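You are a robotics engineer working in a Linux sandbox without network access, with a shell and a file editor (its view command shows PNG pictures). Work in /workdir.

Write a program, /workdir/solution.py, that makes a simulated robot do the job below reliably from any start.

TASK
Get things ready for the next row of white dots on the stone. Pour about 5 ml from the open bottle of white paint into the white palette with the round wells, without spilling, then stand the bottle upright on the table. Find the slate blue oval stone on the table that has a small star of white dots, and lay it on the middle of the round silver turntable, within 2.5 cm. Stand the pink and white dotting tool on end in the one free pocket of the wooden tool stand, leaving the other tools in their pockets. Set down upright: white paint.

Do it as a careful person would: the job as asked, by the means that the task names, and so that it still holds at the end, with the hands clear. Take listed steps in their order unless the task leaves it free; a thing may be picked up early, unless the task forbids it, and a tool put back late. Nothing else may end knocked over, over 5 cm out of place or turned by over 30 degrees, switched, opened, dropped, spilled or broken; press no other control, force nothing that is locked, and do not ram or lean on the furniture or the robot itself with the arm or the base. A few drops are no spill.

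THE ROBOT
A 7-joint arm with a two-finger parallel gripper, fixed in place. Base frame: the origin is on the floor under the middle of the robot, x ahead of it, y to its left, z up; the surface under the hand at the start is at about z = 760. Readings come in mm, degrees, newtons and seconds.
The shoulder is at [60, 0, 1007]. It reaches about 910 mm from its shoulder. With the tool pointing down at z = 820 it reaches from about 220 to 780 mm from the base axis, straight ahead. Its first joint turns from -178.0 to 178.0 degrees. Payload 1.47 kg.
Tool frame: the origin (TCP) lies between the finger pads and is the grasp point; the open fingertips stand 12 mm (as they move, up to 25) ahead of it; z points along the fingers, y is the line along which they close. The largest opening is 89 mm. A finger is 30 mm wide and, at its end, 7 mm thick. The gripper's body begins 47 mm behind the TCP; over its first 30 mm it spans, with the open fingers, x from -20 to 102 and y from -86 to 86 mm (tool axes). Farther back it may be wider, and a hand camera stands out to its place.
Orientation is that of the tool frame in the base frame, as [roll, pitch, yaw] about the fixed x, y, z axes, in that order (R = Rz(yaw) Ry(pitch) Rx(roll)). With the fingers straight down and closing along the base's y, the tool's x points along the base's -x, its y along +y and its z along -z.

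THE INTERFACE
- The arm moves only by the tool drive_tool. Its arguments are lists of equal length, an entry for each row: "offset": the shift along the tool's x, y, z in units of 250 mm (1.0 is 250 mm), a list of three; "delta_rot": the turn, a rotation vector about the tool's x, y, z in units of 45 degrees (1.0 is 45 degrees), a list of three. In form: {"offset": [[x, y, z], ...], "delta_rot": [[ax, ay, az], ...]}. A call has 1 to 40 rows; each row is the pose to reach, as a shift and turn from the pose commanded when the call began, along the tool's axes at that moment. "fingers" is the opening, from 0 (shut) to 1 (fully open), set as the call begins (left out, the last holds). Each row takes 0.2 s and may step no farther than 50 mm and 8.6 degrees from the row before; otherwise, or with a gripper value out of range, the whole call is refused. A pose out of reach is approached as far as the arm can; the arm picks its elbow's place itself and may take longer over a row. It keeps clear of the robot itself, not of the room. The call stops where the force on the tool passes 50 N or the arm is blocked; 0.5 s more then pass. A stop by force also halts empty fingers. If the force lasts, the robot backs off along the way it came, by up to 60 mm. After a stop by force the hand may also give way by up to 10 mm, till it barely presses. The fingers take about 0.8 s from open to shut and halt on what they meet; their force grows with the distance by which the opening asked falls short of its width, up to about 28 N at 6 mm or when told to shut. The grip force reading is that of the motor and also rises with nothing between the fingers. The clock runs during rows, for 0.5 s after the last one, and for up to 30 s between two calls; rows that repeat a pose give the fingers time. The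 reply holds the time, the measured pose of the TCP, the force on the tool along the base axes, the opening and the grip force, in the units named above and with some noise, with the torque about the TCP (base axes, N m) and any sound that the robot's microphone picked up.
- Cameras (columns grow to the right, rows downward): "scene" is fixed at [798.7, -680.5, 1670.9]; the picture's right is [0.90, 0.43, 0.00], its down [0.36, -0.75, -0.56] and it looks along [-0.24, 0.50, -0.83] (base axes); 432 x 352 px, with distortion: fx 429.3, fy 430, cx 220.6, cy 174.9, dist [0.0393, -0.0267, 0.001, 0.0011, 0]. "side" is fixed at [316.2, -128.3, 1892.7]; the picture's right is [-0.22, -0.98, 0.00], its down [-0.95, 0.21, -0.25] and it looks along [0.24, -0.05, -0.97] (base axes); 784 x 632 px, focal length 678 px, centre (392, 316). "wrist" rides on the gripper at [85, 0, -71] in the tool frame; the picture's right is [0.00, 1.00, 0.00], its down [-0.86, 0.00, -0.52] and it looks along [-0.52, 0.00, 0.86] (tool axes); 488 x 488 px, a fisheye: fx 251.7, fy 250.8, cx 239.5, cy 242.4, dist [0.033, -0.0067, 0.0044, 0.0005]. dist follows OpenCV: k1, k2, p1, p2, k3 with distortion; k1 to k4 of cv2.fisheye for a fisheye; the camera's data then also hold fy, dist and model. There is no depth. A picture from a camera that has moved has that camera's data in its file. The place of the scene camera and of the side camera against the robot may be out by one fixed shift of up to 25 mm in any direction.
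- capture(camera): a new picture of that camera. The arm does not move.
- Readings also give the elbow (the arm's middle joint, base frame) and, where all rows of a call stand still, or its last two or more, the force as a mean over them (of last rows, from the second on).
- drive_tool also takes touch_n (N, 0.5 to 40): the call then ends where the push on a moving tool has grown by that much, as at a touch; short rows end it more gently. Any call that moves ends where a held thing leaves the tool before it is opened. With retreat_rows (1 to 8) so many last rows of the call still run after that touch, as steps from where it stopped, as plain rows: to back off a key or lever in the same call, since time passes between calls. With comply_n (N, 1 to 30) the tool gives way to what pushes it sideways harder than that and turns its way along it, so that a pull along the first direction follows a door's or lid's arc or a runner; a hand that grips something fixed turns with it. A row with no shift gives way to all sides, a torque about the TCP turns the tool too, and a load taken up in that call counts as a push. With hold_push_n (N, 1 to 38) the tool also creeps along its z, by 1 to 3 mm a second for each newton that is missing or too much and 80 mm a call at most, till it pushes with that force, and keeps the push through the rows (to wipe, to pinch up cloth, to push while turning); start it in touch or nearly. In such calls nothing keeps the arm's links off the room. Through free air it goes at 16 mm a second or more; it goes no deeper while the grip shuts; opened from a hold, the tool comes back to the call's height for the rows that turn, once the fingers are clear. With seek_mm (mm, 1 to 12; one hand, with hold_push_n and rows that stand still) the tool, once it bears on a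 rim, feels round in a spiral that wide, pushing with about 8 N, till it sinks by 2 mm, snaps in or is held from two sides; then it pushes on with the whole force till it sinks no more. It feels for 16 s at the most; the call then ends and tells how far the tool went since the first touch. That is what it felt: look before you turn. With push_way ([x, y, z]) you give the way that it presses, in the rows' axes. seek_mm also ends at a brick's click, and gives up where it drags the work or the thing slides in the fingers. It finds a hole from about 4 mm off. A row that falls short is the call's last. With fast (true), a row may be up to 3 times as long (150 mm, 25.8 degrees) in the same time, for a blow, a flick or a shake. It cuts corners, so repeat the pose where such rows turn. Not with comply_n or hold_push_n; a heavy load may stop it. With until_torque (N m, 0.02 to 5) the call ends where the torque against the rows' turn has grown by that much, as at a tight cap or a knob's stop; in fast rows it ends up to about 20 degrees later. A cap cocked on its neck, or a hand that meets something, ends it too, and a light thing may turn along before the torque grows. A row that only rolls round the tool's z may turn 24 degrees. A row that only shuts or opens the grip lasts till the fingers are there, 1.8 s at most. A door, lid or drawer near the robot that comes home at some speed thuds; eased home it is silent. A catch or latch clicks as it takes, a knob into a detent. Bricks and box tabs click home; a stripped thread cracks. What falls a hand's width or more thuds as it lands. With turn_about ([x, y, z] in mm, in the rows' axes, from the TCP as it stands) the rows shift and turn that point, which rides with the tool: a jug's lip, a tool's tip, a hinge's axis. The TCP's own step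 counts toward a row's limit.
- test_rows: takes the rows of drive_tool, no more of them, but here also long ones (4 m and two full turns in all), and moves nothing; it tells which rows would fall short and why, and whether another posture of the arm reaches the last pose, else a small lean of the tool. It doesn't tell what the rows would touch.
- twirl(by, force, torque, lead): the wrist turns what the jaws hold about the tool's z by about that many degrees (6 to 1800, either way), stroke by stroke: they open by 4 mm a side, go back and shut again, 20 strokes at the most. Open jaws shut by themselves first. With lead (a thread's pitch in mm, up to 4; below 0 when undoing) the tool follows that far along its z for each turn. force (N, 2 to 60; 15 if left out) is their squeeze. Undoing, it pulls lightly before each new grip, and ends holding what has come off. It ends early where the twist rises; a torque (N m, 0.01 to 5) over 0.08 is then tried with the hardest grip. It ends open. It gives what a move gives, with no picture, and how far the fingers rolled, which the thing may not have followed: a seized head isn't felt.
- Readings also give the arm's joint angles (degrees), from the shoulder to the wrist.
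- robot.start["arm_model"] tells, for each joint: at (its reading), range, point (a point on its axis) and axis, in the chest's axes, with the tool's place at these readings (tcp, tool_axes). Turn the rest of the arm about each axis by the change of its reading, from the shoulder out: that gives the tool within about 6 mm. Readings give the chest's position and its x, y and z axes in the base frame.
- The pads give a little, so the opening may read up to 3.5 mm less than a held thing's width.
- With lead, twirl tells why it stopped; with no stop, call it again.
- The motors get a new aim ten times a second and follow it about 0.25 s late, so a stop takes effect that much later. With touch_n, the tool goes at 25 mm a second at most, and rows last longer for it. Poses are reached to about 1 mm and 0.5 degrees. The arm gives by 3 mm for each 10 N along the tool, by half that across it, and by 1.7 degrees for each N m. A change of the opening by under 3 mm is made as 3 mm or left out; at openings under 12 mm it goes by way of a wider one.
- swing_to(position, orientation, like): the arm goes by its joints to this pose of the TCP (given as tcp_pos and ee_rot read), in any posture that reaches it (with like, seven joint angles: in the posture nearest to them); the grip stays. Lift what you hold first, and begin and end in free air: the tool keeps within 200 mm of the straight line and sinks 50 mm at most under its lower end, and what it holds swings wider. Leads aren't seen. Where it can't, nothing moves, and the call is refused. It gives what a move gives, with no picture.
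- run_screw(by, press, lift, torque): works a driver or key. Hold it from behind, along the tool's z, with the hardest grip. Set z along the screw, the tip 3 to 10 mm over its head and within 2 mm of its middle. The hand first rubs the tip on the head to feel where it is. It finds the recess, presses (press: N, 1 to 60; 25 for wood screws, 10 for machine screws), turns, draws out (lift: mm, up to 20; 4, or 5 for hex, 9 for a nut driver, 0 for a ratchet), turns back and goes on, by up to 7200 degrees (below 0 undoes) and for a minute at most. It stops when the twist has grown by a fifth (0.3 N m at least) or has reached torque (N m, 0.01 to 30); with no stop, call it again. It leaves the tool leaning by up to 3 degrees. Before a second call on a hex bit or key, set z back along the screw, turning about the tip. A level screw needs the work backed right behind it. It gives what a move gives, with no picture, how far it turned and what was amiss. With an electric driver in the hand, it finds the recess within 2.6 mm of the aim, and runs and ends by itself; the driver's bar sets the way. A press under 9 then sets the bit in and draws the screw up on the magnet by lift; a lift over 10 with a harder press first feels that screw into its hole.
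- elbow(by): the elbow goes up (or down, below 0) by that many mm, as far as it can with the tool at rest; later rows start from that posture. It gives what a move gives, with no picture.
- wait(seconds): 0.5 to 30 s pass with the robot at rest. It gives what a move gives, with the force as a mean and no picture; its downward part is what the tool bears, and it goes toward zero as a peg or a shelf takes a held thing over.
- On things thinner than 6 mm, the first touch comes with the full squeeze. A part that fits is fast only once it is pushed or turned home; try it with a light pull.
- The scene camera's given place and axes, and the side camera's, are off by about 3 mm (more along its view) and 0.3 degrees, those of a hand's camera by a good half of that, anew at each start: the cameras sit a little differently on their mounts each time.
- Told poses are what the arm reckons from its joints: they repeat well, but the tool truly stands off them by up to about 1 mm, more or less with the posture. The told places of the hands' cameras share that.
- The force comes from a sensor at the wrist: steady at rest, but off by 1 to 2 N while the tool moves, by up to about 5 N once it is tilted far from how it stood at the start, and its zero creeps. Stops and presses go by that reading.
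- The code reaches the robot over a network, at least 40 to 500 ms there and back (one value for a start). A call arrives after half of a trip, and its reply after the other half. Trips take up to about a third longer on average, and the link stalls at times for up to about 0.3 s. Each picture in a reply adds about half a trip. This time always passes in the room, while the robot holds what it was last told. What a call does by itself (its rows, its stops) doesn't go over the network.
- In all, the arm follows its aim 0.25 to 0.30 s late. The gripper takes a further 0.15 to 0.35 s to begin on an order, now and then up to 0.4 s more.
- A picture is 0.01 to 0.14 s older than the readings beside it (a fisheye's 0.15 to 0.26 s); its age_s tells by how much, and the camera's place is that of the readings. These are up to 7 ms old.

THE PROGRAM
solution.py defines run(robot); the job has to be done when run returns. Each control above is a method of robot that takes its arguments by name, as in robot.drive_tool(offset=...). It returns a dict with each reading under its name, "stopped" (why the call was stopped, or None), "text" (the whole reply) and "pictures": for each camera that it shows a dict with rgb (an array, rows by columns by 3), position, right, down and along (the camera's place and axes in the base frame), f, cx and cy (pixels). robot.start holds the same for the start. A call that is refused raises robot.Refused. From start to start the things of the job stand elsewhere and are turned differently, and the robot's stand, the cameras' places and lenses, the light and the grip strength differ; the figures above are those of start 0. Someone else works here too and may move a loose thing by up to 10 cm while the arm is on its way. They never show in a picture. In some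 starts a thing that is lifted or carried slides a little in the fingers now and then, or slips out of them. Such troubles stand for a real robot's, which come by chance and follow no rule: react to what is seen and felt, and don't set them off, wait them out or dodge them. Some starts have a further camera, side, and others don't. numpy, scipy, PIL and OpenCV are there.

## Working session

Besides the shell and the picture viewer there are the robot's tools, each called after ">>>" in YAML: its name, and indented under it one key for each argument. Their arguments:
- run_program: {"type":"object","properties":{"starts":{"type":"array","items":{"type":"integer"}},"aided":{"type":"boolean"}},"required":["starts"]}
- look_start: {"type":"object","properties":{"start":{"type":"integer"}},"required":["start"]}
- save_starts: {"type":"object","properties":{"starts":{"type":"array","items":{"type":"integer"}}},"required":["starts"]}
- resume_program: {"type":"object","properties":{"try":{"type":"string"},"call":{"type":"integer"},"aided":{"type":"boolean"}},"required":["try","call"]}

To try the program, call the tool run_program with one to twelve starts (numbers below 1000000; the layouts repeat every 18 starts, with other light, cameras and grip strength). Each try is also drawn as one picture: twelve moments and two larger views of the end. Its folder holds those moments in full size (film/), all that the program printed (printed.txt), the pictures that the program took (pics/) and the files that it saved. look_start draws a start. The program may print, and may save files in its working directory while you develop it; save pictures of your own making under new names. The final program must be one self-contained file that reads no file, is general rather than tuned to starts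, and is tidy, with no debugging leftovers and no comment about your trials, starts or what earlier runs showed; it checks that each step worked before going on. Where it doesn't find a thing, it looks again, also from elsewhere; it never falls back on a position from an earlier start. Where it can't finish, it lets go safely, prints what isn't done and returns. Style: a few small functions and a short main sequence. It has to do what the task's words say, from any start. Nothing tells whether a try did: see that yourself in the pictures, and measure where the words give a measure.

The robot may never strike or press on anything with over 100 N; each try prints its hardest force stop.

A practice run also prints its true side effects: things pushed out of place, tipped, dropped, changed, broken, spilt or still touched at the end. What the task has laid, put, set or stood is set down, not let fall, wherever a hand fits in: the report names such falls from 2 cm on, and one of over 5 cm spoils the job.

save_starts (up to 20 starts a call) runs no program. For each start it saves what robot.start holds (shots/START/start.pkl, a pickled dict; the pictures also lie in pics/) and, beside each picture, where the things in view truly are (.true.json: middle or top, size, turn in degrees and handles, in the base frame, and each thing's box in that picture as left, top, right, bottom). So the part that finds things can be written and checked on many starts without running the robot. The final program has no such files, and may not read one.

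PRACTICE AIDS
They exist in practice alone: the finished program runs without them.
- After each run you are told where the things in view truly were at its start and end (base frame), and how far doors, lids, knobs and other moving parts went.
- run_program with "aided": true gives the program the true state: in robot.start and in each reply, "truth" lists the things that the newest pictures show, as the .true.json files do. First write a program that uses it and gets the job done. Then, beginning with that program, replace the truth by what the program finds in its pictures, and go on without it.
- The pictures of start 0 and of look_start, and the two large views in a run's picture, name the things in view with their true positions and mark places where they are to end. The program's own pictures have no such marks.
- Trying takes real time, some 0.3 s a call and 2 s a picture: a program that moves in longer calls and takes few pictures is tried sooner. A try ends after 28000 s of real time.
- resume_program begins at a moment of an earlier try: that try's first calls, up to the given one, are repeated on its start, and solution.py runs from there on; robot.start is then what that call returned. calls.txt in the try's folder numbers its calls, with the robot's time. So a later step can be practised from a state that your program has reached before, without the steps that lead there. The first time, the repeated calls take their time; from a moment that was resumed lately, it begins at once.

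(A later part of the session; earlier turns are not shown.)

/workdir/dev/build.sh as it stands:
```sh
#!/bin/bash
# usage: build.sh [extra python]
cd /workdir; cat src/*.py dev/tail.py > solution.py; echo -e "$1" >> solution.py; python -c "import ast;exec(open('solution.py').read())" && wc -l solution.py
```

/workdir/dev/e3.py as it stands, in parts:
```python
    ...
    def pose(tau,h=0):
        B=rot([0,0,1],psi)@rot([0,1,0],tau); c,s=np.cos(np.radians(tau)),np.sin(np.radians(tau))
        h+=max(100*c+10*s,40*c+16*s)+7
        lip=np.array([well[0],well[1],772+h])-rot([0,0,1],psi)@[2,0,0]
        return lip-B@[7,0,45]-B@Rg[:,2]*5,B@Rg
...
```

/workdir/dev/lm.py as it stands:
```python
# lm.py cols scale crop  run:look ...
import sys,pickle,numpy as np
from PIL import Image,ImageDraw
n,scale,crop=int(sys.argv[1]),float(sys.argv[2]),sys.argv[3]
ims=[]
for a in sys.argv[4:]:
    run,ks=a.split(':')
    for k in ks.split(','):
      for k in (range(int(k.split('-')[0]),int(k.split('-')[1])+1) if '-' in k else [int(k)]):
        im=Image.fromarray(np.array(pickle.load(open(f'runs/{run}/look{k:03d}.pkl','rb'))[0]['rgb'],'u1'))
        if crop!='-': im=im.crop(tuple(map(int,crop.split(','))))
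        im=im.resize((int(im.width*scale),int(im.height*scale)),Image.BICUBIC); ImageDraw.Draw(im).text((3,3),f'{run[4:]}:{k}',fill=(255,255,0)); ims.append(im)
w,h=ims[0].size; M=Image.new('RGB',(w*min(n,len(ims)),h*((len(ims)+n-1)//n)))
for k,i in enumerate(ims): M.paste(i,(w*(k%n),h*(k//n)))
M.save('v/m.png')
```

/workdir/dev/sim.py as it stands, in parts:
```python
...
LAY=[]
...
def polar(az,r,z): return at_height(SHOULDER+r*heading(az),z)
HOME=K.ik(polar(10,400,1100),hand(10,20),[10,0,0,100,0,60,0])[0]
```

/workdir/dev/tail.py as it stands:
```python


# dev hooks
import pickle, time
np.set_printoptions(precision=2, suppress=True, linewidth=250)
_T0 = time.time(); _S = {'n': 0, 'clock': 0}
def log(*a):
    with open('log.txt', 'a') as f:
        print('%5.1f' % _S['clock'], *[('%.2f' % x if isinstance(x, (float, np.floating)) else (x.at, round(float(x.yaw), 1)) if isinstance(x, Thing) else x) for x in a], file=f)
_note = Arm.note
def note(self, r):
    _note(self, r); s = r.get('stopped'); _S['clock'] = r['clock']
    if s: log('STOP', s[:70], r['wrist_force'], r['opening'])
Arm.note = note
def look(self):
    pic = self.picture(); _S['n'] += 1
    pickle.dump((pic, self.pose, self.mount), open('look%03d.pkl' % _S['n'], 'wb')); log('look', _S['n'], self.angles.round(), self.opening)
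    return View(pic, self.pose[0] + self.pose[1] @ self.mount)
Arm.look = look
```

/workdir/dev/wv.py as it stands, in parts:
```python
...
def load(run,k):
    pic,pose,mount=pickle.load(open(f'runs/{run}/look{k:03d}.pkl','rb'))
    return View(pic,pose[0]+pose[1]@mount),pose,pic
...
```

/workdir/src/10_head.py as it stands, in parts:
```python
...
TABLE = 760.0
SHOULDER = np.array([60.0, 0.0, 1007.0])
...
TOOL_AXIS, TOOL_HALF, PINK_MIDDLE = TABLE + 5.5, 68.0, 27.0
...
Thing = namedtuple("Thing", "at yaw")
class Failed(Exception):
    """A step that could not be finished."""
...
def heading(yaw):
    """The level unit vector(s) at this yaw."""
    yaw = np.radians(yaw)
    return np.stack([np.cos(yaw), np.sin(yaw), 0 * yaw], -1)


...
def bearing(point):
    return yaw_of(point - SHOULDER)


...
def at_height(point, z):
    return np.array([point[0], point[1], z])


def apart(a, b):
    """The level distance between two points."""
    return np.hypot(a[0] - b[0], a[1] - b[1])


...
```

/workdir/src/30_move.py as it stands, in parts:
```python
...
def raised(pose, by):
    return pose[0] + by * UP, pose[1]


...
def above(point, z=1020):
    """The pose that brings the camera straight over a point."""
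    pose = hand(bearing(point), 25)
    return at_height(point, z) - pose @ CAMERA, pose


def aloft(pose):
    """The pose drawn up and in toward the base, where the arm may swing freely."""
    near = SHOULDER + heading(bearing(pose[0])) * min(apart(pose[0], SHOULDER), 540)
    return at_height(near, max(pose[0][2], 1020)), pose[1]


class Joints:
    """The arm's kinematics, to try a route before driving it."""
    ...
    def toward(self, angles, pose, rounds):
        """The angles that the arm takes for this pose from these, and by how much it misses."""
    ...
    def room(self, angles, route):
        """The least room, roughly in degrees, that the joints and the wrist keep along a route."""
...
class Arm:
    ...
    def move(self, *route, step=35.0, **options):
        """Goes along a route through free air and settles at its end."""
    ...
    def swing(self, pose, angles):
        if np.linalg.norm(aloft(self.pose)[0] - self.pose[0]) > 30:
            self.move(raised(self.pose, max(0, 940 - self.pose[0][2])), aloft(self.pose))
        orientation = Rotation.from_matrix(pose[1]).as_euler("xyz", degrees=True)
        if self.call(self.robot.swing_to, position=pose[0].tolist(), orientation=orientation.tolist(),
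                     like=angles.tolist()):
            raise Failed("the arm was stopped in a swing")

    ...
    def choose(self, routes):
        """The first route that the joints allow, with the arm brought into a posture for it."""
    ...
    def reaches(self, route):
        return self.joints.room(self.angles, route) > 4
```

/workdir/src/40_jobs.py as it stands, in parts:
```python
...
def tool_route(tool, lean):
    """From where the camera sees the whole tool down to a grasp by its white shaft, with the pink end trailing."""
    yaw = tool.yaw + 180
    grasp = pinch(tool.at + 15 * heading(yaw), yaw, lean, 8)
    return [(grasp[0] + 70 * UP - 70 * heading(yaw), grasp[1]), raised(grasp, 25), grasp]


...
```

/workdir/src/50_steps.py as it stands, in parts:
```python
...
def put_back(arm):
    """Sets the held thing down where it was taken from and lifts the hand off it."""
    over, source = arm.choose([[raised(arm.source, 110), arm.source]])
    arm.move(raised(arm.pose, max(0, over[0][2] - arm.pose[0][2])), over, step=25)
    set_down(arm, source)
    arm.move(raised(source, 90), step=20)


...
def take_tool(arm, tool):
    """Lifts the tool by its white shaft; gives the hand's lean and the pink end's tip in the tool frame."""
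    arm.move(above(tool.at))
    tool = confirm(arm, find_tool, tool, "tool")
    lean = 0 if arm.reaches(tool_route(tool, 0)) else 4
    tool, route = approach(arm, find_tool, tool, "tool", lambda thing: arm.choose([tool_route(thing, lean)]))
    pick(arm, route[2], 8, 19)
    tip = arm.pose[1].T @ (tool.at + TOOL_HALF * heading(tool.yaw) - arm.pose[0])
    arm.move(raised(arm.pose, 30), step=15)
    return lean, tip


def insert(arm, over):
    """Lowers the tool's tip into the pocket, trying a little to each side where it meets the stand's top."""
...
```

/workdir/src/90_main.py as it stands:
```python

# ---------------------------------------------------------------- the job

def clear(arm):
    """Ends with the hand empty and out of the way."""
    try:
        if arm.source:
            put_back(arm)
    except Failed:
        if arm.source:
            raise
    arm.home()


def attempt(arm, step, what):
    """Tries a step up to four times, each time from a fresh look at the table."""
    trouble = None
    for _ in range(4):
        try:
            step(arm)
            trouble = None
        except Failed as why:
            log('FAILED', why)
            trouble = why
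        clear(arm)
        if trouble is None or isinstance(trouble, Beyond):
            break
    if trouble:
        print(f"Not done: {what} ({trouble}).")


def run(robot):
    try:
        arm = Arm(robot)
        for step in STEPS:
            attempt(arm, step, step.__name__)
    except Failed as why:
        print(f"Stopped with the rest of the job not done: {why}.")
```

```bash
cd /workdir; tail -12 runs/026_start1/log.txt | cut -c1-170; grep -h -E "probe|ground|gripped|set down|FAILED" runs/026_*/log.txt | cut -c1-100; cat dev/t10.py; cat dev/t3.py | head -30; ls shots
```

```text
 59.3 look 9 [ 2. 38. -3. 89.  5. 14. -3.] 88.70
 59.3 free pocket (array([912.15,  -7.77, 812.  ]), 155.1)
 62.3 look 10 [  7.  22.  -3. 106.   2.  28.  -1.] 88.70
 62.3 tool (array([752.72,  46.96, 765.5 ]), 184.4)
 65.1 look 11 [ 6. 39. -3. 80.  2. 61. -2.] 88.70
 65.1 tool (array([751.72,  46.29, 765.5 ]), 184.2)
 71.7 STOP stopped in row 8: the force on the tool changed by as much as was aske [0.1, -0.2, 0.7] 19.20
 71.7 ground [0.22 0.05 1.7 ]
 73.1 grasp [ 0.22 -0.05  2.02]
 74.7 gripped [ 0.22 -0.05  2.02] 9.50
 76.4 look 12 [ 5. 62. -2. 47.  2. 72. -1.] 9.50
 79.0 FAILED the arm fell short (None)
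 25.1 ground [-0.05  0.37  1.28]
 28.5 gripped [0.05 0.27 1.63] 52.90
 37.6 set down [ 0.43 -0.09  8.13]
 65.2 ground [ 0.58 -0.37  1.9 ]
 68.2 gripped [-0.72  0.03  2.22] 9.50
 90.7 probe 0 0 True [  0.41  -0.19 -63.44]
 27.1 ground [ 0.77 -0.08  1.46]
 30.9 gripped [-0.13 -0.18  1.58] 52.90
 40.9 set down [ 0.35 -0.19  0.68]
 71.7 ground [0.22 0.05 1.7 ]
 74.7 gripped [ 0.22 -0.05  2.02] 9.50
 79.0 FAILED the arm fell short (None)
 28.4 ground [ 0.9  -0.17  1.24]
 32.0 gripped [-0.5  -0.07  1.52] 53.20
 41.5 set down [ 0.71 -0.72  1.32]
 75.6 ground [-0.13  0.04  1.4 ]
 79.1 gripped [-0.13 -0.06  1.62] 9.70
103.9 probe 0 0 True [  0.68  -0.55 -65.42]
 28.5 ground [ 0.96 -0.27  0.24]
 32.2 gripped [-0.34  0.53  0.52] 52.70
 41.1 set down [0.41 0.16 0.02]
 75.3 ground [0.12 0.01 0.1 ]
 78.7 gripped [0.12 0.11 0.32] 9.50
103.4 probe 0 0 True [ -0.08   0.19 -66.06]
 24.5 ground [ 0.55 -0.06  1.14]
 27.9 gripped [-0.65 -0.16  1.52] 52.80
 36.7 set down [ 0.41 -0.01  0.82]
 64.8 ground [-0.03 -0.2   1.3 ]
 68.0 gripped [0.17 0.   1.62] 9.60
 90.8 probe 0 0 True [  0.13  -0.19 -65.38]
 31.4 ground [0.06 0.48 1.54]
 35.6 gripped [-0.34 -0.22  1.82] 52.80
 46.2 set down [-0.12  0.17  1.52]
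 81.7 ground [0.5  0.13 1.7 ]
 85.8 gripped [-0.5  -0.47  1.92] 9.60
112.1 probe 0 0 True [  1.3   -0.77 -65.06]
import pickle,json,glob,time,sys
exec(open('dev/sim.py').read())
exec(open('src/20_see.py').read()+open('src/30_move.py').read()+open('src/40_jobs.py').read())
st=pickle.load(open('shots/0/start.pkl','rb'))
class Fake(Arm):
    def __init__(s): s.joints=Joints(st); s.angles=HOME.copy(); s.sw=0
    def swing(s,pose,angles): s.angles=angles; s.sw=1
    def go(s,*route):
        for e in route:
            for p in between(s.joints.forward(s.angles)[0],e): s.angles=s.joints.toward(s.angles,p,3)[0]
rng=np.random.default_rng(0)
def jit(p,on):
    if not on: return p
    return p+heading(rng.uniform(0,360))*rng.uniform(50,100)
what=sys.argv[1]; on=int(sys.argv[2])
for s,L in enumerate(LAY):
    a=Fake(); t0=time.time(); extra=''
    if what=='bottle':
        b=jit(at_height(L['bottle'],860),on); b[0]=max(b[0],L['centre'][0]-385); w=jit(at_height(L['well'],PALETTE_TOP),on)
        a.go(lookout(45,300,1100,5)); routes=bottle_routes(b,w); extra=b[:2],w[:2]
    if what=='stone':
        b=jit(L['stone'],on); a.go(above(L['turntable']),above(b)); routes=stone_routes(Thing(b,3 if not on else rng.uniform(0,180)),L['turntable']); extra=b[:2],
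    if what=='tool':
        b=jit(at_height(L['tool'],TOOL_AXIS),on); a.go(lookout(bearing(L['pocket']),712,930,40),above(b)); tool=Thing(b,184); lean=next((l for l in (0,4) if a.reaches(tool_route(tool,l))),None); extra=b[:2],lean
        if lean is None: print(s,*extra); continue
        g=tool_route(tool,lean); a.go(*g); g=g[-1]; tip=g[1].T@(b+68*heading(184)-g[0]); routes=pocket_routes(at_height(L['pocket'],STAND_TOP),lean,tip)
    try: r=a.choose(routes)
    except Failed: r=None
    print(s,*extra,'none' if r is None else ([i for i,x in enumerate(routes) if x is r][0],a.sw,round(a.joints.room(a.angles,r))),a.angles,(a.go(*r) or a.angles) if r else '','%.1fs'%(time.time()-t0))
import sys,pickle,time
LOG=[]
import os; EYE=os.environ.get('EYE'); ONLY=os.environ.get('ONLY')
exec(open('src/10_head.py').read()+open('src/20_see.py').read())
np.set_printoptions(precision=1,suppress=True,linewidth=200)
F={'bottle':(find_bottle,'white paint bottle'),'palette':(find_palette,'paint palette'),'stone':(find_stone,'slate blue oval stone'),'turntable':(find_turntable,'turntable top'),'tool':(find_tool,'pink and white dotting tool'),'pocket':(find_pocket,'free tool stand pocket')}
for what in sys.argv[1:]:
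    f,name=F[what]; print(what); t0=time.time(); n=0
    for s in [0,1,2,3,4,5,6,7,8,9,11,12]:
        out=[]
        for shot in ['ov0','ov1','ov2']+list(F):
            pic,p,R,T=pickle.load(open(f'runs/008_start{s}/{shot}.pkl','rb'))
            if shot=='ov0': mount=find_mount(pic,p,R)
            x=np.array(T[name].get('centre',T[name].get('top'))); yaw=T[name]['yaw']; per=360
            if what=='palette': x=x+20.75*heading(yaw)
            if what=='stone': yaw+=90; per=180
            if what=='tool': yaw+=180
            if ONLY and shot!=what: continue
            LOG.clear(); TRUE=x; rs=list(f(View(pic,p+R@mount))); n+=1; r=rs[0] if rs else None
            if r is None: o='-'
            elif shot==what: o='[%.1f %.1f %.1f]'%(*(r.at-x)[:2],wrap(r.yaw-yaw,per) if what in('palette','stone','tool') else 0)
            else: o='%.0f'%apart(r.at,x)+('/%.0f'%wrap(r.yaw-yaw,per) if what in('palette','tool') else '')
            if len(rs)>1: o+='*%d'%len(rs)
            if LOG and not ONLY: o+='('+','.join('%.3g'%round(v,2) for v in np.ravel(LOG))+')'
            out.append(o)
        print(s,*out,end=' ' if ONLY else '\n')
    print((time.time()-t0)/n)
0
1
10
100
11
12
13
14
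15
16
17
2
28
3
4
46
5
6
64
7
8
82
9
```

```bash
cd /workdir; cat dev/sim.py; tail -5 runs/026_start1/calls.txt | cut -c1-330; ls runs/026_start1; python dev/t10.py tool 0; python - <<'E'
exec(open('/workdir/dev/sim.py').read())
for s,L in enumerate(LAY): print(s,{k:np.round(v[:2]).tolist() for k,v in L.items()})
E
```

```text
import pickle,json,glob
exec(open('src/10_head.py').read())
Rot=Rotation
def unit(v): return np.asarray(v,float)/np.linalg.norm(v)
exec(open('dev/kin.py').read())
np.set_printoptions(precision=0,suppress=True,linewidth=200)
K=Kin(pickle.load(open('shots/0/start.pkl','rb')))
LAY=[]
for s in range(18):
    T={}
    for f in glob.glob(f'shots/{s}/pics/*.true.json'):
        for t in json.load(open(f))['things']: T[t['name']]=t
    g=lambda n:np.array(T[n].get('centre',T[n].get('top')),float)
    LAY.append(dict(bottle=g('white paint bottle'),well=g('paint palette')+20.75*heading(T['paint palette']['yaw']),stone=g('slate blue oval stone'),tool=g('pink and white dotting tool'),pocket=g('free tool stand pocket'),turntable=g('turntable top'),centre=g('turntable top')+[40,270,-33],T=T))
def path(q,poses):
    """returns list of (q at pose, err, min margin along the way, lowest wrist z, max joint step)"""
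    out=[]
    for p,R in poses:
        p0,R0,_,_=K.fk(q); rv=Rot.from_matrix(R0.T@R).as_rotvec()
        n=int(max(1,np.linalg.norm(p-p0)/35,np.degrees(np.linalg.norm(rv))/7))+1
        m=999;low=9999;err=0;dq=0
        for t in np.arange(1,n+1)/n:
            q2,e=K.ik(p0+(p-p0)*t,R0@Rot.from_rotvec(rv*t).as_matrix(),q,iters=12,pull=0); dq=max(dq,abs(q2-q).max()); q=q2
            m=min(m,(q-K.lo).min(),(K.hi-q).min()); P=K.fk(q)[2]; low=min(low,P[4:,2].min()); err=max(err,e)
        out.append((q,err,m,low,dq))
    return out
def polar(az,r,z): return at_height(SHOULDER+r*heading(az),z)
HOME=K.ik(polar(10,400,1100),hand(10,20),[10,0,0,100,0,60,0])[0]
41 73.1 s drive_tool
42 74.7 s drive_tool
43 76.4 s drive_tool
44 76.6 s capture
45 79.0 s drive_tool
calls.txt
film
film.png
log.txt
look001.pkl
look002.pkl
look003.pkl
look004.pkl
look005.pkl
look006.pkl
look007.pkl
look008.pkl
look009.pkl
look010.pkl
look011.pkl
look012.pkl
pics
printed.txt
solution.py
0 [ 703. -206.] 0 (0, 1, 20) [  -5.   -3.  -32.  143.  128.   60. -151.] [ -10.   66.  -24.   71.  149.   58. -139.] 0.8s
1 [753.  44.] 0 (0, 1, 20) [ -14.   -3.   32.  143. -128.   60.  151.] [  -8.   68.   24.   67. -149.   57.  137.] 0.8s
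2 [ 703. -106.] 0 (0, 1, 20) [ -24.   -3.   32.  143. -127.   60.  150.] [ -20.   61.   24.   80. -149.   62.  142.] 0.8s
3 [703. 144.] 0 (0, 1, 20) [  -6.   -3.   32.  143. -127.   60.  150.] [  -2.   59.   23.   84. -149.   63.  143.] 0.6s
4 [ 703. -106.] 0 (0, 1, 20) [ -24.   -3.   32.  143. -127.   60.  150.] [ -20.   61.   24.   80. -149.   62.  142.] 0.7s
5 [753. 144.] 4 (0, 1, 20) [  -7.   -1.   32.  144. -130.   67.  153.] [   0.   70.   23.   64. -152.   60.  140.] 0.7s
6 [703.  44.] 0 (0, 1, 20) [ -13.   -3.   32.  143. -127.   60.  150.] [  -9.   58.   23.   85. -149.   64.  144.] 0.6s
7 [703.  94.] 0 (0, 1, 20) [ -10.   -3.   32.  143. -127.   60.  150.] [  -6.   58.   23.   85. -149.   64.  143.] 0.6s
8 [703.  94.] 0 (0, 1, 20) [ -10.   -3.   32.  143. -127.   60.  150.] [  -6.   58.   23.   85. -149.   64.  143.] 0.7s
9 [703. 194.] 0 (0, 1, 20) [  -3.   -3.   32.  143. -127.   60.  150.] [   1.   60.   24.   81. -149.   63.  142.] 0.7s
10 [703. 194.] 0 (0, 1, 20) [  -3.   -3.   32.  143. -127.   60.  150.] [   1.   60.   24.   81. -149.   63.  142.] 0.7s
11 [703. 144.] 0 (0, 1, 20) [  -6.   -3.   32.  143. -127.   60.  150.] [  -2.   59.   23.   84. -149.   63.  143.] 0.7s
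12 [703.  94.] 0 (0, 1, 20) [ -10.   -3.   32.  143. -127.   60.  150.] [  -6.   58.   23.   85. -149.   64.  143.] 0.7s
13 [703. 144.] 0 (0, 1, 20) [  -6.   -3.   32.  143. -127.   60.  150.] [  -2.   59.   23.   84. -149.   63.  143.] 0.7s
14 [753. 144.] 4 (0, 1, 20) [  -7.   -1.   32.  144. -130.   67.  153.] [   0.   70.   23.   64. -152.   60.  140.] 0.7s
15 [703.  94.] 0 (0, 1, 20) [ -10.   -3.   32.  143. -127.   60.  150.] [  -6.   58.   23.   85. -149.   64.  143.] 0.6s
16 [753.  44.] 0 (0, 1, 20) [ -14.   -3.   32.  143. -128.   60.  151.] [  -8.   68.   24.   67. -149.   57.  137.] 0.5s
17 [703.  44.] 0 (0, 1, 20) [ -13.   -3.   32.  143. -127.   60.  150.] [  -9.   58.   23.   85. -149.   64.  144.] 0.5sTraceback (most recent call last):
  File "<stdin>", line 2, in <module>
KeyError: slice(None, 2, None)
```

```bash
cd /workdir; cat > dev/ed.py <<'E'
def sub(f,a,b):
    f={'h':'src/10_head.py','s':'src/20_see.py','m':'src/30_move.py','j':'src/40_jobs.py','p':'src/50_steps.py','r':'src/90_main.py'}.get(f,f)
    s=open(f).read(); assert s.count(a)==1,(f,a,s.count(a)); open(f,'w').write(s.replace(a,b))
E
python - <<'E'
exec(open('dev/ed.py').read())
sub('m','''def aloft(pose):
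    """The pose drawn up and in toward the base, where the arm may swing freely."""
    near = SHOULDER + heading(bearing(pose[0])) * min(apart(pose[0], SHOULDER), 540)
    return at_height(near, max(pose[0][2], 1020)), pose[1]''','''def aloft(pose, reach=540, z=1020):
    """The pose drawn up and in toward the base, by default to where the arm may swing freely."""
    near = SHOULDER + heading(bearing(pose[0])) * min(apart(pose[0], SHOULDER), reach)
    return at_height(near, max(pose[0][2], z)), pose[1]''')
sub('m','self.move(raised(self.pose, max(0, 940 - self.pose[0][2])), aloft(self.pose))','self.move(aloft(self.pose, 620, 940), aloft(self.pose), step=25)')
sub('p','''    over, source = arm.choose([[raised(arm.source, 110), arm.source]])
''','''    over, source = arm.choose([[aloft(arm.source, 620, arm.source[0][2] + 110), arm.source]])
''')
sub('p','arm.move(raised(source, 90), step=20)','arm.move(raised(source, 70), over, step=20)')
sub('p','''    lean = 0 if arm.reaches(tool_route(tool, 0)) else 4
''','''    upright = tool_route(tool, 0)
    lean = 0 if apart(upright[2][0], SHOULDER) < 712 else 4 if apart(upright[2][0], SHOULDER) < 735 else 25
''')
E
python - <<'E'
import os; os.chdir('/workdir')
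exec(open('dev/sim.py').read()); log=lambda *a:0
exec(open('src/20_see.py').read()+open('src/30_move.py').read()+open('src/40_jobs.py').read())
J=Joints(pickle.load(open('shots/0/start.pkl','rb'))); print(J.limits)
for skew in (0,20,45,90,135,180):
  for lean in (0,4,15,25):
    out=[]
    for r in range(660,830,15):
        t=Thing(polar(0,r,TOOL_AXIS),180+skew); q=J.toward(HOME,above(t.at),20)[0]; R=tool_route(t,lean)
        out.append('%d:%3.0f'%(r,J.room(q,R+[raised(R[2],30)])))
    print(skew,lean,*out)
E
```

```text
[[-175. -116. -175.   -3. -175.  -95. -175.]
 [ 175.  118.  175.  181.  175.  178.  175.]]
0 0 660: 20 675: 20 690: 17 705:  0 720:-16 735: -6 750: -1 765:-43 780: -5 795: -2 810:-28 825: -2
0 4 660: 20 675: 20 690: 20 705: 19 720:  5 735:-30 750:-11 765:-70 780:-23 795:-13 810:-69 825:-47
0 15 660: 20 675: 20 690: 20 705: 20 720: 20 735: 20 750: 20 765:  7 780:-15 795: -5 810:-67 825:-16
0 25 660: 20 675: 20 690: 20 705: 20 720: 20 735: 20 750: 20 765: 20 780: 20 795: 15 810: -4 825:-48
20 0 660: 20 675: 20 690: 17 705:  2 720:-13 735: -3 750: -6 765:-59 780:-15 795: -3 810:-11 825: -2
20 4 660: 20 675: 20 690: 20 705: 19 720:  4 735:-25 750:-11 765: -2 780:-56 795:-10 810: -6 825: -6
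20 15 660: 20 675: 20 690: 20 705: 20 720: 20 735: 20 750: 18 765:  3 780:-20 795: -7 810: -3 825:-59
20 25 660: 20 675: 20 690: 20 705: 20 720: 20 735: 20 750: 20 765: 20 780: 20 795: 10 810: -6 825: -1
45 0 660: 20 675: 20 690: 20 705:  7 720: -4 735: -2 750:-17 765:-28 780:-32 795: -2 810: -5 825: -9
45 4 660: 20 675: 20 690: 20 705: 18 720:  3 735:-39 750:-37 765:-32 780: -5 795:-11 810: -5 825:-17
45 15 660: 20 675: 20 690: 20 705: 20 720: 20 735: 20 750:  7 765: -5 780: -1 795:-19 810: -3 825: -7
45 25 660: 20 675: 20 690: 20 705: 20 720: 20 735: 20 750: 20 765: 18 780:  3 795:-40 810:-35 825: -4
90 0 660: 20 675: 20 690: 20 705: 11 720: -6 735: -6 750: -5 765: -1 780:-10 795: -4 810: -1 825:-11
90 4 660: 20 675: 20 690: 20 705:  9 720:-14 735: -5 750: -7 765:-18 780: -3 795:-11 810: -4 825: -4
90 15 660: 20 675: 20 690: 17 705:  1 720: -0 735: -1 750: -2 765: -3 780: -6 795:-10 810: -7 825:-19
90 25 660: 20 675: 20 690: 10 705: -8 720:-10 735: -3 750:-47 765:-44 780:-42 795:-40 810:-34 825: -6
135 0 660: 17 675:  1 690: -1 705: -9 720:-11 735:-16 750:-10 765: -7 780: -4 795: -6 810: -2 825: -6
135 4 660:  3 675: -8 690: -7 705: -6 720: -4 735: -9 750: -9 765: -1 780:-10 795: -4 810: -2 825: -6
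135 15 660: -8 675:-11 690: -7 705: -5 720: -4 735: -4 750: -4 765: -2 780:-19 795:-32 810: -4 825: -7
135 25 660:-45 675:-44 690: -6 705: -4 720: -9 735:-10 750: -5 765: -2 780: -1 795: -2 810: -6 825: -8
180 0 660:  0 675: -1 690: -7 705: -5 720:-16 735: -9 750: -1 765: -8 780: -2 795: -6 810: -7 825: -3
180 4 660: -9 675:-10 690: -6 705:-13 720: -7 735: -5 750: -0 765:-10 780: -3 795: -4 810: -5 825: -9
180 15 660:-10 675: -6 690: -4 705: -1 720:-21 735:-18 750:-35 765:-34 780: -2 795: -8 810: -6 825: -0
180 25 660: -4 675: -5 690: -5 705:-12 720: -7 735: -3 750:-46 765:-43 780:-39 795:-36 810: -3 825:-11
```

```bash
cd /workdir; python - <<'E'
exec(open('dev/ed.py').read())
sub('p','''    upright = tool_route(tool, 0)
    lean = 0 if apart(upright[2][0], SHOULDER) < 712 else 4 if apart(upright[2][0], SHOULDER) < 735 else 25
''','''    lean = next((lean for lean in (0, 4, 25) if arm.reaches(tool_route(tool, lean))), 0)
''')
sub('p','''    arm.move(raised(arm.pose, 30), step=15)
    return lean''','''    arm.move(raised(arm.pose, 30), step=15)
    if lean > 4:  # this hold cannot turn it upright, so it is to be laid down nearer
        arm.source = aloft(arm.source, reach=680, z=TABLE)
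        raise Failed("the tool lay too far out")
    return lean''')
E
dev/build.sh "STEPS=[pour_paint,lay_stone,stand_tool]"
```

```text
896 solution.py
```

>>> run_program:
  starts: [1,5,13,14]

```text
start 1: the program ran to its end; ended at 256 s after 168 calls; force stops 0; side effects: none; picture: runs/027_start1/film.png
truly, at the start (base frame, mm): white paint bottle middle [426.0, 222.0, 810.0], turned 106.0 degrees; paint palette middle [799.0, 203.0, 767.0], turned -121.0 degrees; craft table top [670.0, 100.0, 760.0], turned -90.0 degrees; slate blue oval stone middle [568.0, 198.0, 770.0], turned -87.0 degrees; turntable top top [630.0, -170.0, 793.0], turned -90.0 degrees; pink and white dotting tool middle [753.0, 44.0, 766.0], turned 4.0 degrees; free tool stand pocket top [912.0, -8.0, 768.0], turned -90.0 degrees; turntable plate middle [630.0, -170.0, 788.0], turned to -0.0 degrees (shut 0.0, open 360.0); painting turntable middle [630.0, -170.0, 770.0], turned -90.0 degrees; black round stone middle [600.0, -330.0, 770.0], turned -82.0 degrees; teal oval stone middle [595.0, -430.0, 769.0], turned -10.0 degrees; cotton swab middle [691.0, -85.0, 762.0], turned -100.0 degrees; varnish brush middle [675.0, -400.0, 765.0], turned 91.0 degrees; cotton swab middle [713.0, -85.0, 762.0], turned -93.0 degrees; cotton swab middle [735.0, -85.0, 762.0], turned -86.0 degrees; rinsing water cup middle [800.0, -135.0, 798.0], turned -90.0 degrees
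truly, at the end (base frame, mm): white paint bottle middle [427.0, 223.0, 810.0], turned 106.0 degrees; paint palette middle [799.0, 203.0, 767.0], turned -121.0 degrees; craft table top [670.0, 100.0, 760.0], turned -90.0 degrees; slate blue oval stone middle [629.0, -170.0, 802.0], turned -107.0 degrees; turntable top top [630.0, -170.0, 793.0], turned -89.0 degrees; pink and white dotting tool middle [914.0, -10.0, 836.0], turned -39.0 degrees; free tool stand pocket top [912.0, -8.0, 768.0], turned -90.0 degrees; paper towel middle [688.0, 112.0, 760.0], its own corners [[557.0, 260.0, 760.0], [540.0, -19.0, 760.0], [819.0, -37.0, 760.0], [837.0, 243.0, 760.0]], 100% lying open; turntable plate middle [630.0, -170.0, 788.0], turned to 0.8 degrees (shut 0.0, open 360.0); paint bottle cap middle [460.0, 350.0, 767.0], turned -90.0 degrees; cotton swab middle [691.0, -85.0, 762.0], turned -100.0 degrees; painting turntable middle [630.0, -170.0, 770.0], turned -90.0 degrees
truly, parts that move: turntable plate turns from 0 (shut) to 360 (open) degrees: -0 at the start, -0 to 0.8 on the way, 0.8 at the end; work lamp head turns from -40 (shut) to 40 (open) degrees: -0 at the start, -0 to -0 on the way, -0 at the end

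start 5: the program ran to its end; ended at 219 s after 146 calls; force stops 0; side effects: none; picture: runs/027_start5/film.png
truly, at the start (base frame, mm): white paint bottle middle [368.0, 210.0, 810.0], turned 5.0 degrees; paint palette middle [563.0, 359.0, 766.0], turned -176.0 degrees; craft table top [670.0, 200.0, 760.0], turned -90.0 degrees; slate blue oval stone middle [710.0, 342.0, 770.0], turned -87.0 degrees; turntable top top [630.0, -70.0, 793.0], turned -90.0 degrees; pink and white dotting tool middle [753.0, 144.0, 766.0], turned 4.0 degrees; free tool stand pocket top [912.0, 92.0, 768.0], turned -90.0 degrees; turntable plate middle [630.0, -70.0, 788.0], turned to -0.0 degrees (shut 0.0, open 360.0); black round stone middle [600.0, -230.0, 770.0], turned -82.0 degrees; teal oval stone middle [595.0, -330.0, 769.0], turned -10.0 degrees; varnish brush middle [675.0, -300.0, 765.0], turned 91.0 degrees
truly, at the end (base frame, mm): white paint bottle middle [366.0, 211.0, 810.0], turned 4.0 degrees; paint palette middle [563.0, 359.0, 766.0], turned -176.0 degrees; craft table top [670.0, 200.0, 760.0], turned -90.0 degrees; slate blue oval stone middle [631.0, -70.0, 802.0], turned -97.0 degrees; turntable top top [630.0, -70.0, 793.0], turned -90.0 degrees; pink and white dotting tool middle [915.0, 92.0, 836.0], turned 14.0 degrees; free tool stand pocket top [912.0, 92.0, 768.0], turned -90.0 degrees; turntable plate middle [630.0, -70.0, 788.0], turned to 0.1 degrees (shut 0.0, open 360.0); cotton swab middle [691.0, 15.0, 762.0], turned -100.0 degrees; cotton swab middle [713.0, 15.0, 762.0], turned -93.0 degrees; paper towel middle [688.0, 211.0, 760.0], its own corners [[558.0, 360.0, 760.0], [539.0, 81.0, 760.0], [818.0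, 62.0, 760.0], [837.0, 341.0, 760.0]], 100% lying open; cotton swab middle [735.0, 15.0, 762.0], turned -86.0 degrees
truly, parts that move: turntable plate turns from 0 (shut) to 360 (open) degrees: -0 at the start, -0 to 0.1 on the way, 0.1 at the end

start 13: the program ran to its end; ended at 223 s after 164 calls; force stops 0; side effects: none; picture: runs/027_start13/film.png
truly, at the start (base frame, mm): white paint bottle middle [266.0, 280.0, 810.0], turned -39.0 degrees; paint palette middle [620.0, 328.0, 767.0], turned -61.0 degrees; craft table top [620.0, 200.0, 760.0], turned -90.0 degrees; slate blue oval stone middle [528.0, 116.0, 770.0], turned -87.0 degrees; turntable top top [580.0, -70.0, 793.0], turned -90.0 degrees; pink and white dotting tool middle [703.0, 144.0, 766.0], turned 4.0 degrees; free tool stand pocket top [862.0, 92.0, 768.0], turned -90.0 degrees; paint bottle cap middle [410.0, 450.0, 767.0], turned -90.0 degrees; paper towel middle [638.0, 212.0, 760.0], its own corners [[507.0, 361.0, 760.0], [489.0, 81.0, 760.0], [769.0, 63.0, 760.0], [787.0, 343.0, 760.0]], 100% lying open; blue paint pot middle [610.0, 450.0, 774.0], turned -90.0 degrees; small mixing cup middle [545.0, 545.0, 780.0], turned -90.0 degrees
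truly, at the end (base frame, mm): white paint bottle middle [265.0, 280.0, 810.0], turned -49.0 degrees; paint palette middle [620.0, 328.0, 767.0], turned -61.0 degrees; craft table top [620.0, 200.0, 760.0], turned -90.0 degrees; slate blue oval stone middle [580.0, -70.0, 802.0], turned -98.0 degrees; turntable top top [580.0, -70.0, 793.0], turned -90.0 degrees; pink and white dotting tool middle [864.0, 90.0, 836.0], turned -51.0 degrees; free tool stand pocket top [862.0, 92.0, 768.0], turned -90.0 degrees; turntable plate middle [580.0, -70.0, 788.0], turned to 0.3 degrees (shut 0.0, open 360.0); cotton swab middle [641.0, 15.0, 762.0], turned -100.0 degrees; cotton swab middle [663.0, 15.0, 762.0], turned -93.0 degrees; paper towel middle [638.0, 212.0, 760.0], its own corners [[507.0, 360.0, 760.0], [491.0, 81.0, 765.0], [769.0, 63.0, 760.0], [786.0, 343.0, 760.0]], 100% lying open; cotton swab middle [685.0, 15.0, 762.0], turned -86.0 degrees; rinsing water cup middle [750.0, -35.0, 798.0], turned -90.0 degrees; work lamp head middle [860.0, 247.0, 1171.0], turned to -0.0 degrees (shut -40.0, open 40.0)
truly, parts that move: turntable plate turns from 0 (shut) to 360 (open) degrees: -0 at the start, -0 to 0.4 on the way, 0.3 at the end; work lamp head turns from -40 (shut) to 40 (open) degrees: -0 at the start, -0 to -0 on the way, -0 at the end

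start 14: the program ran to its end; ended at 244 s after 153 calls; force stops 0; side effects: none; picture: runs/027_start14/film.png
truly, at the start (base frame, mm): white paint bottle middle [360.0, 503.0, 810.0], turned -47.0 degrees; paint palette middle [579.0, 312.0, 767.0], turned -29.0 degrees; craft table top [670.0, 200.0, 760.0], turned -90.0 degrees; slate blue oval stone middle [727.0, 267.0, 770.0], turned -87.0 degrees; turntable top top [630.0, -70.0, 793.0], turned -90.0 degrees; pink and white dotting tool middle [753.0, 144.0, 766.0], turned 4.0 degrees; free tool stand pocket top [912.0, 92.0, 768.0], turned -90.0 degrees; turntable plate middle [630.0, -70.0, 788.0], turned to -0.0 degrees (shut 0.0, open 360.0)
truly, at the end (base frame, mm): white paint bottle middle [360.0, 504.0, 810.0], turned -47.0 degrees; paint palette middle [579.0, 312.0, 767.0], turned -29.0 degrees; craft table top [670.0, 200.0, 760.0], turned -90.0 degrees; slate blue oval stone middle [631.0, -70.0, 802.0], turned -97.0 degrees; turntable top top [630.0, -70.0, 793.0], turned -91.0 degrees; pink and white dotting tool middle [914.0, 90.0, 836.0], turned -40.0 degrees; free tool stand pocket top [912.0, 92.0, 768.0], turned -90.0 degrees; turntable plate middle [630.0, -70.0, 788.0], turned to -0.9 degrees (shut 0.0, open 360.0); cotton swab middle [691.0, 15.0, 762.0], turned -100.0 degrees; cotton swab middle [713.0, 15.0, 762.0], turned -93.0 degrees; paper towel middle [688.0, 212.0, 760.0], its own corners [[557.0, 360.0, 760.0], [539.0, 81.0, 760.0], [819.0, 63.0, 760.0], [837.0, 343.0, 760.0]], 100% lying open; cotton swab middle [735.0, 15.0, 762.0], turned -86.0 degrees
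truly, parts that move: turntable plate turns from 0 (shut) to 360 (open) degrees: -0 at the start, -0.9 to -0 on the way, -0.9 at the end; left table drawer slides from 0 (shut) to 320 (open) mm: 0 at the start, 0 to 0 on the way, 0 at the end
```

```bash
cd /workdir; cat > dev/sum.py <<'E'
# sum.py RUNPREFIX : compact digest of logs
import sys,glob,re
for d in sorted(glob.glob(f'runs/{sys.argv[1]}*')):
    L=open(d+'/log.txt').read().splitlines(); print('==',d[5:],open(d+'/printed.txt').read().strip()[:200])
    look=0; g=''; rows=[]; rims=[]; out=[]
    for l in L:
        w=l.split(); 
        if w[1]=='look': look=int(w[2])
        elif w[1]=='gauge': g='e%.1f/%s/%s'%(float(w[2]),w[3][1:],w[4][1:])
        elif w[1]=='rim': rims.append(l[10:].replace('  ',' '))
        elif w[1]=='tilt': rows.append('%d:%.1f %s=%.1f'%(look,float(w[2]),g,float(w[4])))
        elif w[1] in('mouth','FAILED','probe','set') or (w[1]=='STOP' and 'changed by' not in l): out.append('%d:'%look+re.sub(' +',' ',l[6:130]))
        elif w[1]=='gripped': out.append('grip '+w[-1])
    if rows: print('  rim',rims[0],'..',rims[-1],'| n',len(rows)); print('  '+' | '.join(rows[-8:]))
    print('  '+'; '.join(out))
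E
python dev/sum.py 027
```

```text
== 027_start1 
  rim [ 1.23 -0.04 0. ] 0.86 .. [ 1.24 -0.12 0. ] 0.85 | n 36
  40:88.1 e10.4/.94/.35=0.0 | 41:88.6 e8.0/.91/.52=0.0 | 42:89.0 e9.2/.93/.63=0.0 | 43:89.5 e10.3/.93/.86=0.0 | 44:89.9 e11.9/.96/.83=2.9 | 45:89.9 e13.1/.89/.86=3.6 | 46:89.9 e13.2/.78/.90=3.9 | 47:90.4 e14.2/.88/.97=4.6
  9:mouth [ 0.82 0.18 -0.74] 0.99; 11:mouth [-0.36 -0.47 1.36] 0.93; 48:mouth [0.07 0.13 0.54] 0.99; 48:set down [ 0.26 -0.21 0.24]; grip 52.90; 54:set down [ 0.14 -0.02 0.88]; grip 9.50; 62:probe 0 0 True [ 0.41 -0.62 -65.41]
== 027_start13 
  rim [1.76 0.42 0. ] 0.82 .. [1.56 0.13 0. ] 0.84 | n 38
  38:89.0 e8.0/.43/.53=0.0 | 39:89.5 e8.0/.95/.65=0.0 | 40:89.9 e8.8/.86/.70=0.0 | 41:90.4 e10.4/.96/.72=0.0 | 42:90.8 e11.3/.95/.81=2.5 | 43:90.8 e13.0/.89/.79=3.5 | 44:90.8 e13.2/.92/.84=3.8 | 45:91.3 e14.5/.90/.97=4.9
  5:mouth [-1.56 -0.49 3.08] 0.61; 7:mouth [-0.3 -0.64 0.11] 0.80; 46:mouth [-2.82 -0.8 3.29] 0.65; 46:set down [-0.23 -0.16 0.07]; grip 52.60; 52:set down [ 0.35 -0.16 0.62]; grip 9.80; 60:probe 0 0 True [ 0.72 0.04 -65.07]
== 027_start14 
  rim [ 1.32 -0.34 0. ] 0.81 .. [ 1.26 -0.64 0. ] 0.91 | n 30
  33:85.4 e8.0/.58/.66=0.0 | 34:85.9 e8.0/.63/.78=0.0 | 35:86.3 e9.1/.83/.71=0.0 | 36:86.8 e10.0/.93/.71=0.0 | 37:87.2 e11.5/.95/.84=2.6 | 38:87.2 e12.4/.80/.91=3.1 | 39:87.2 e12.7/.78/.94=3.5 | 40:87.7 e14.5/.94/.96=4.9
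  8:mouth [ 0.35 0.35 -0.04] 0.99; 10:mouth [ 0. -0.17 0.28] 0.85; 41:mouth [0.11 0.4 0.06] 0.99; 41:set down [0.28 0.39 0.76]; grip 52.80; 47:set down [0.7 0.02 0.9 ]; grip 9.60; 55:probe 0 0 True [ 0.31 -0.36 -64.9 ]
== 027_start5 
  rim [-0.81 1.02 0. ] 0.59 .. [-0.14 1.41 0. ] 0.87 | n 28
  29:84.5 e8.6/.70/.43=0.0 | 30:85.0 e8.2/.87/.40=0.0 | 31:85.4 e8.0/.67/.52=0.0 | 32:85.9 e9.0/.92/.48=0.0 | 33:86.3 e10.7/.92/.85=0.9 | 34:86.3 e11.5/.98/.91=2.6 | 35:86.3 e12.2/.92/.85=3.0 | 36:86.8 e14.3/.87/.94=4.7
  6:mouth [ 1.38 -0.2 -0.69] 1.00; 8:mouth [-0.93 -0.23 2.34] 0.91; 37:mouth [ 2.06 -0.28 -1.43] 0.99; 37:set down [ 0.05 -0.37 -0.37]; grip 52.80; 43:set down [ 0.33 -0.03 3.7 ]; grip 9.60; 51:probe 0 0 True [ 0.63 -0.68 -46.01]
```

View /workdir/runs/027_start13/film.png

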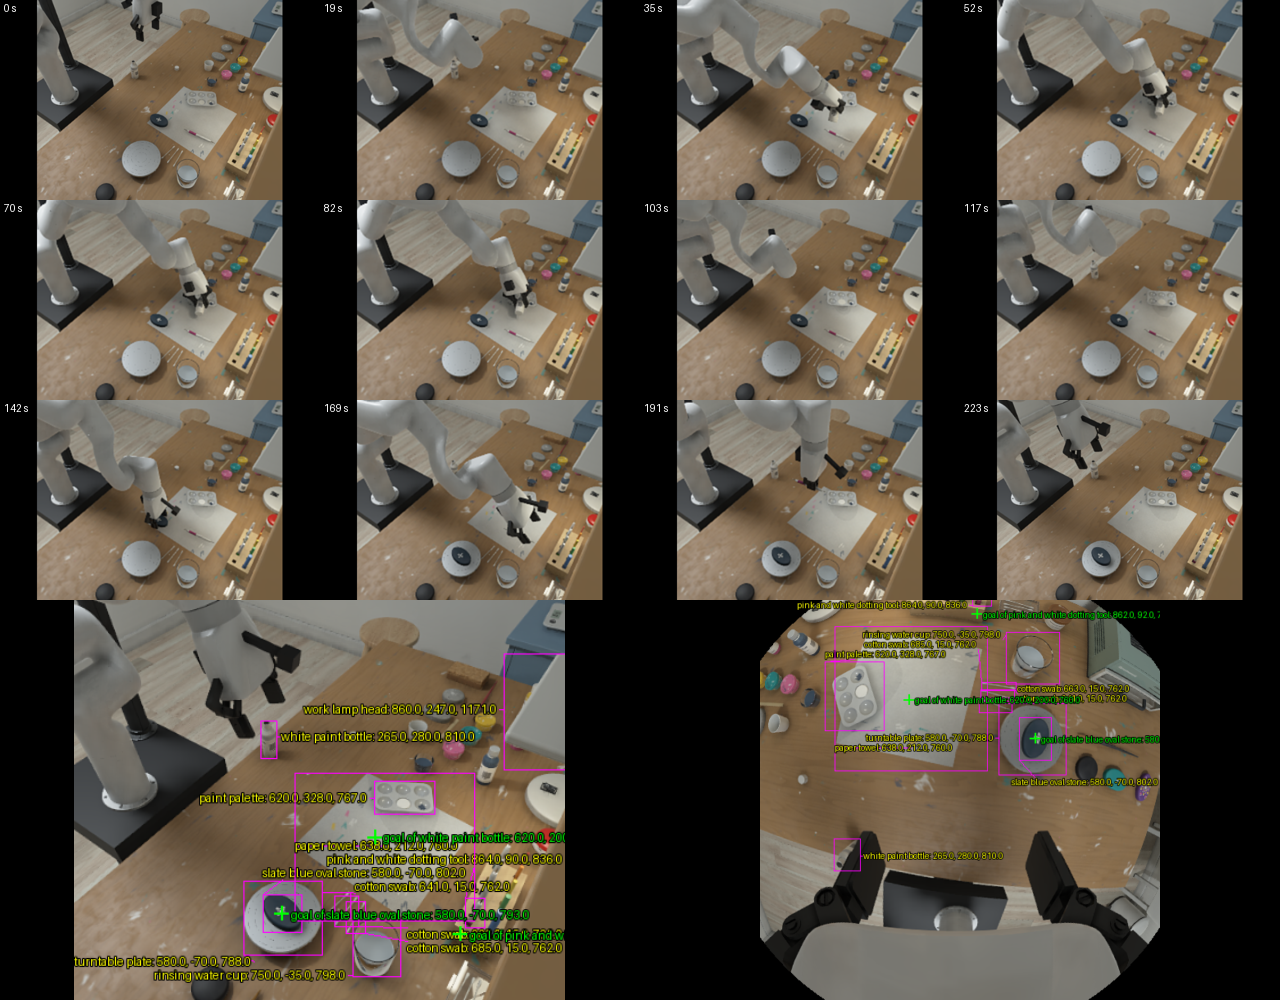

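```bash
cd /workdir; tail -14 runs/027_start5/log.txt | cut -c1-170; python dev/lm.py 6 1.7 170,150,320,400 027_start5:49-52 027_start14:54,55; for s in 1 5 13 14; do echo $s; grep -n -E "mouth" runs/027_start$s/log.txt | cut -c1-30 | tr '\n' ' '; t=$(grep poured runs/027_start$s/log.txt | tail -1 | awk '{print $1}'); grep -A4 " $t s" runs/027_start$s/calls.txt | tr '\n' ';'; t=$(grep mouth runs/027_start$s/log.txt | sed -n 2p | awk '{print $1}');  grep " $t s" runs/027_start$s/calls.txt; done
```

```text
169.8 look 48 [ 10.  24.   2. 103.  -1.  28.   0.] 89.00
169.8 tool (array([751.69, 144.87, 765.5 ]), 184.5)
172.5 look 49 [13. 39. -0. 81. -1. 56.  9.] 89.00
172.5 tool (array([751.32, 144.64, 765.5 ]), 184.8)
178.7 STOP stopped in row 7: the force on the tool changed by as much as was aske [0.0, -0.2, 0.8] 19.20
178.7 ground [-0.11  0.71  1.22]
180.0 grasp [-0.41 -0.79  1.73]
181.9 gripped [-0.41 -0.69  1.73] 9.60
183.6 look 50 [12. 60.  0. 52. -1. 65.  7.] 9.60
196.8 look 51 [  -1.   61.   24.   70. -148.   58.  137.] 9.60
204.2 STOP stopped in row 26: the force on the tool changed by as much as was ask [-0.6, 3.5, 1.1] 9.60
204.2 probe 0 0 True [  0.63  -0.68 -46.01]
204.2 look 52 [   0.   67.   22.   67. -150.   60.  140.] 9.60
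208.2 look 53 [   1.   58.   22.   86. -149.   69.  144.] 18.20
1
12: 49.1 mouth [ 0.82  0.18 -0 16: 55.9 mouth [-0.36 -0.47  1 159:126.2 mouth [0.07 0.13 0.5 100 118.9 s drive_tool;101 119.1 s capture;102 122.0 s drive_tool;103 126.2 s drive_tool;104 126.4 s capture;28 55.9 s drive_tool
5
9: 33.6 mouth [ 1.38 -0.2  -0. 13: 39.3 mouth [-0.93 -0.23  2 125: 92.8 mouth [ 2.06 -0.28 - 78 86.4 s drive_tool;79 86.6 s capture;80 89.2 s drive_tool;81 92.8 s drive_tool;82 93.0 s capture;22 39.3 s drive_tool
13
8: 31.1 mouth [-1.56 -0.49  3. 12: 37.4 mouth [-0.3  -0.64  0 163:102.9 mouth [-2.82 -0.8    96 95.6 s drive_tool;97 95.7 s capture;98 98.4 s drive_tool;99 102.9 s drive_tool;100 103.0 s capture;20 37.4 s drive_tool
14
11: 40.0 mouth [ 0.35  0.35 -0 15: 47.2 mouth [ 0.   -0.17  0 134:109.9 mouth [0.11 0.4  0.0 85 102.7 s drive_tool;86 102.9 s capture;87 105.9 s drive_tool;88 109.9 s drive_tool;89 110.2 s capture;25 47.2 s drive_tool
```

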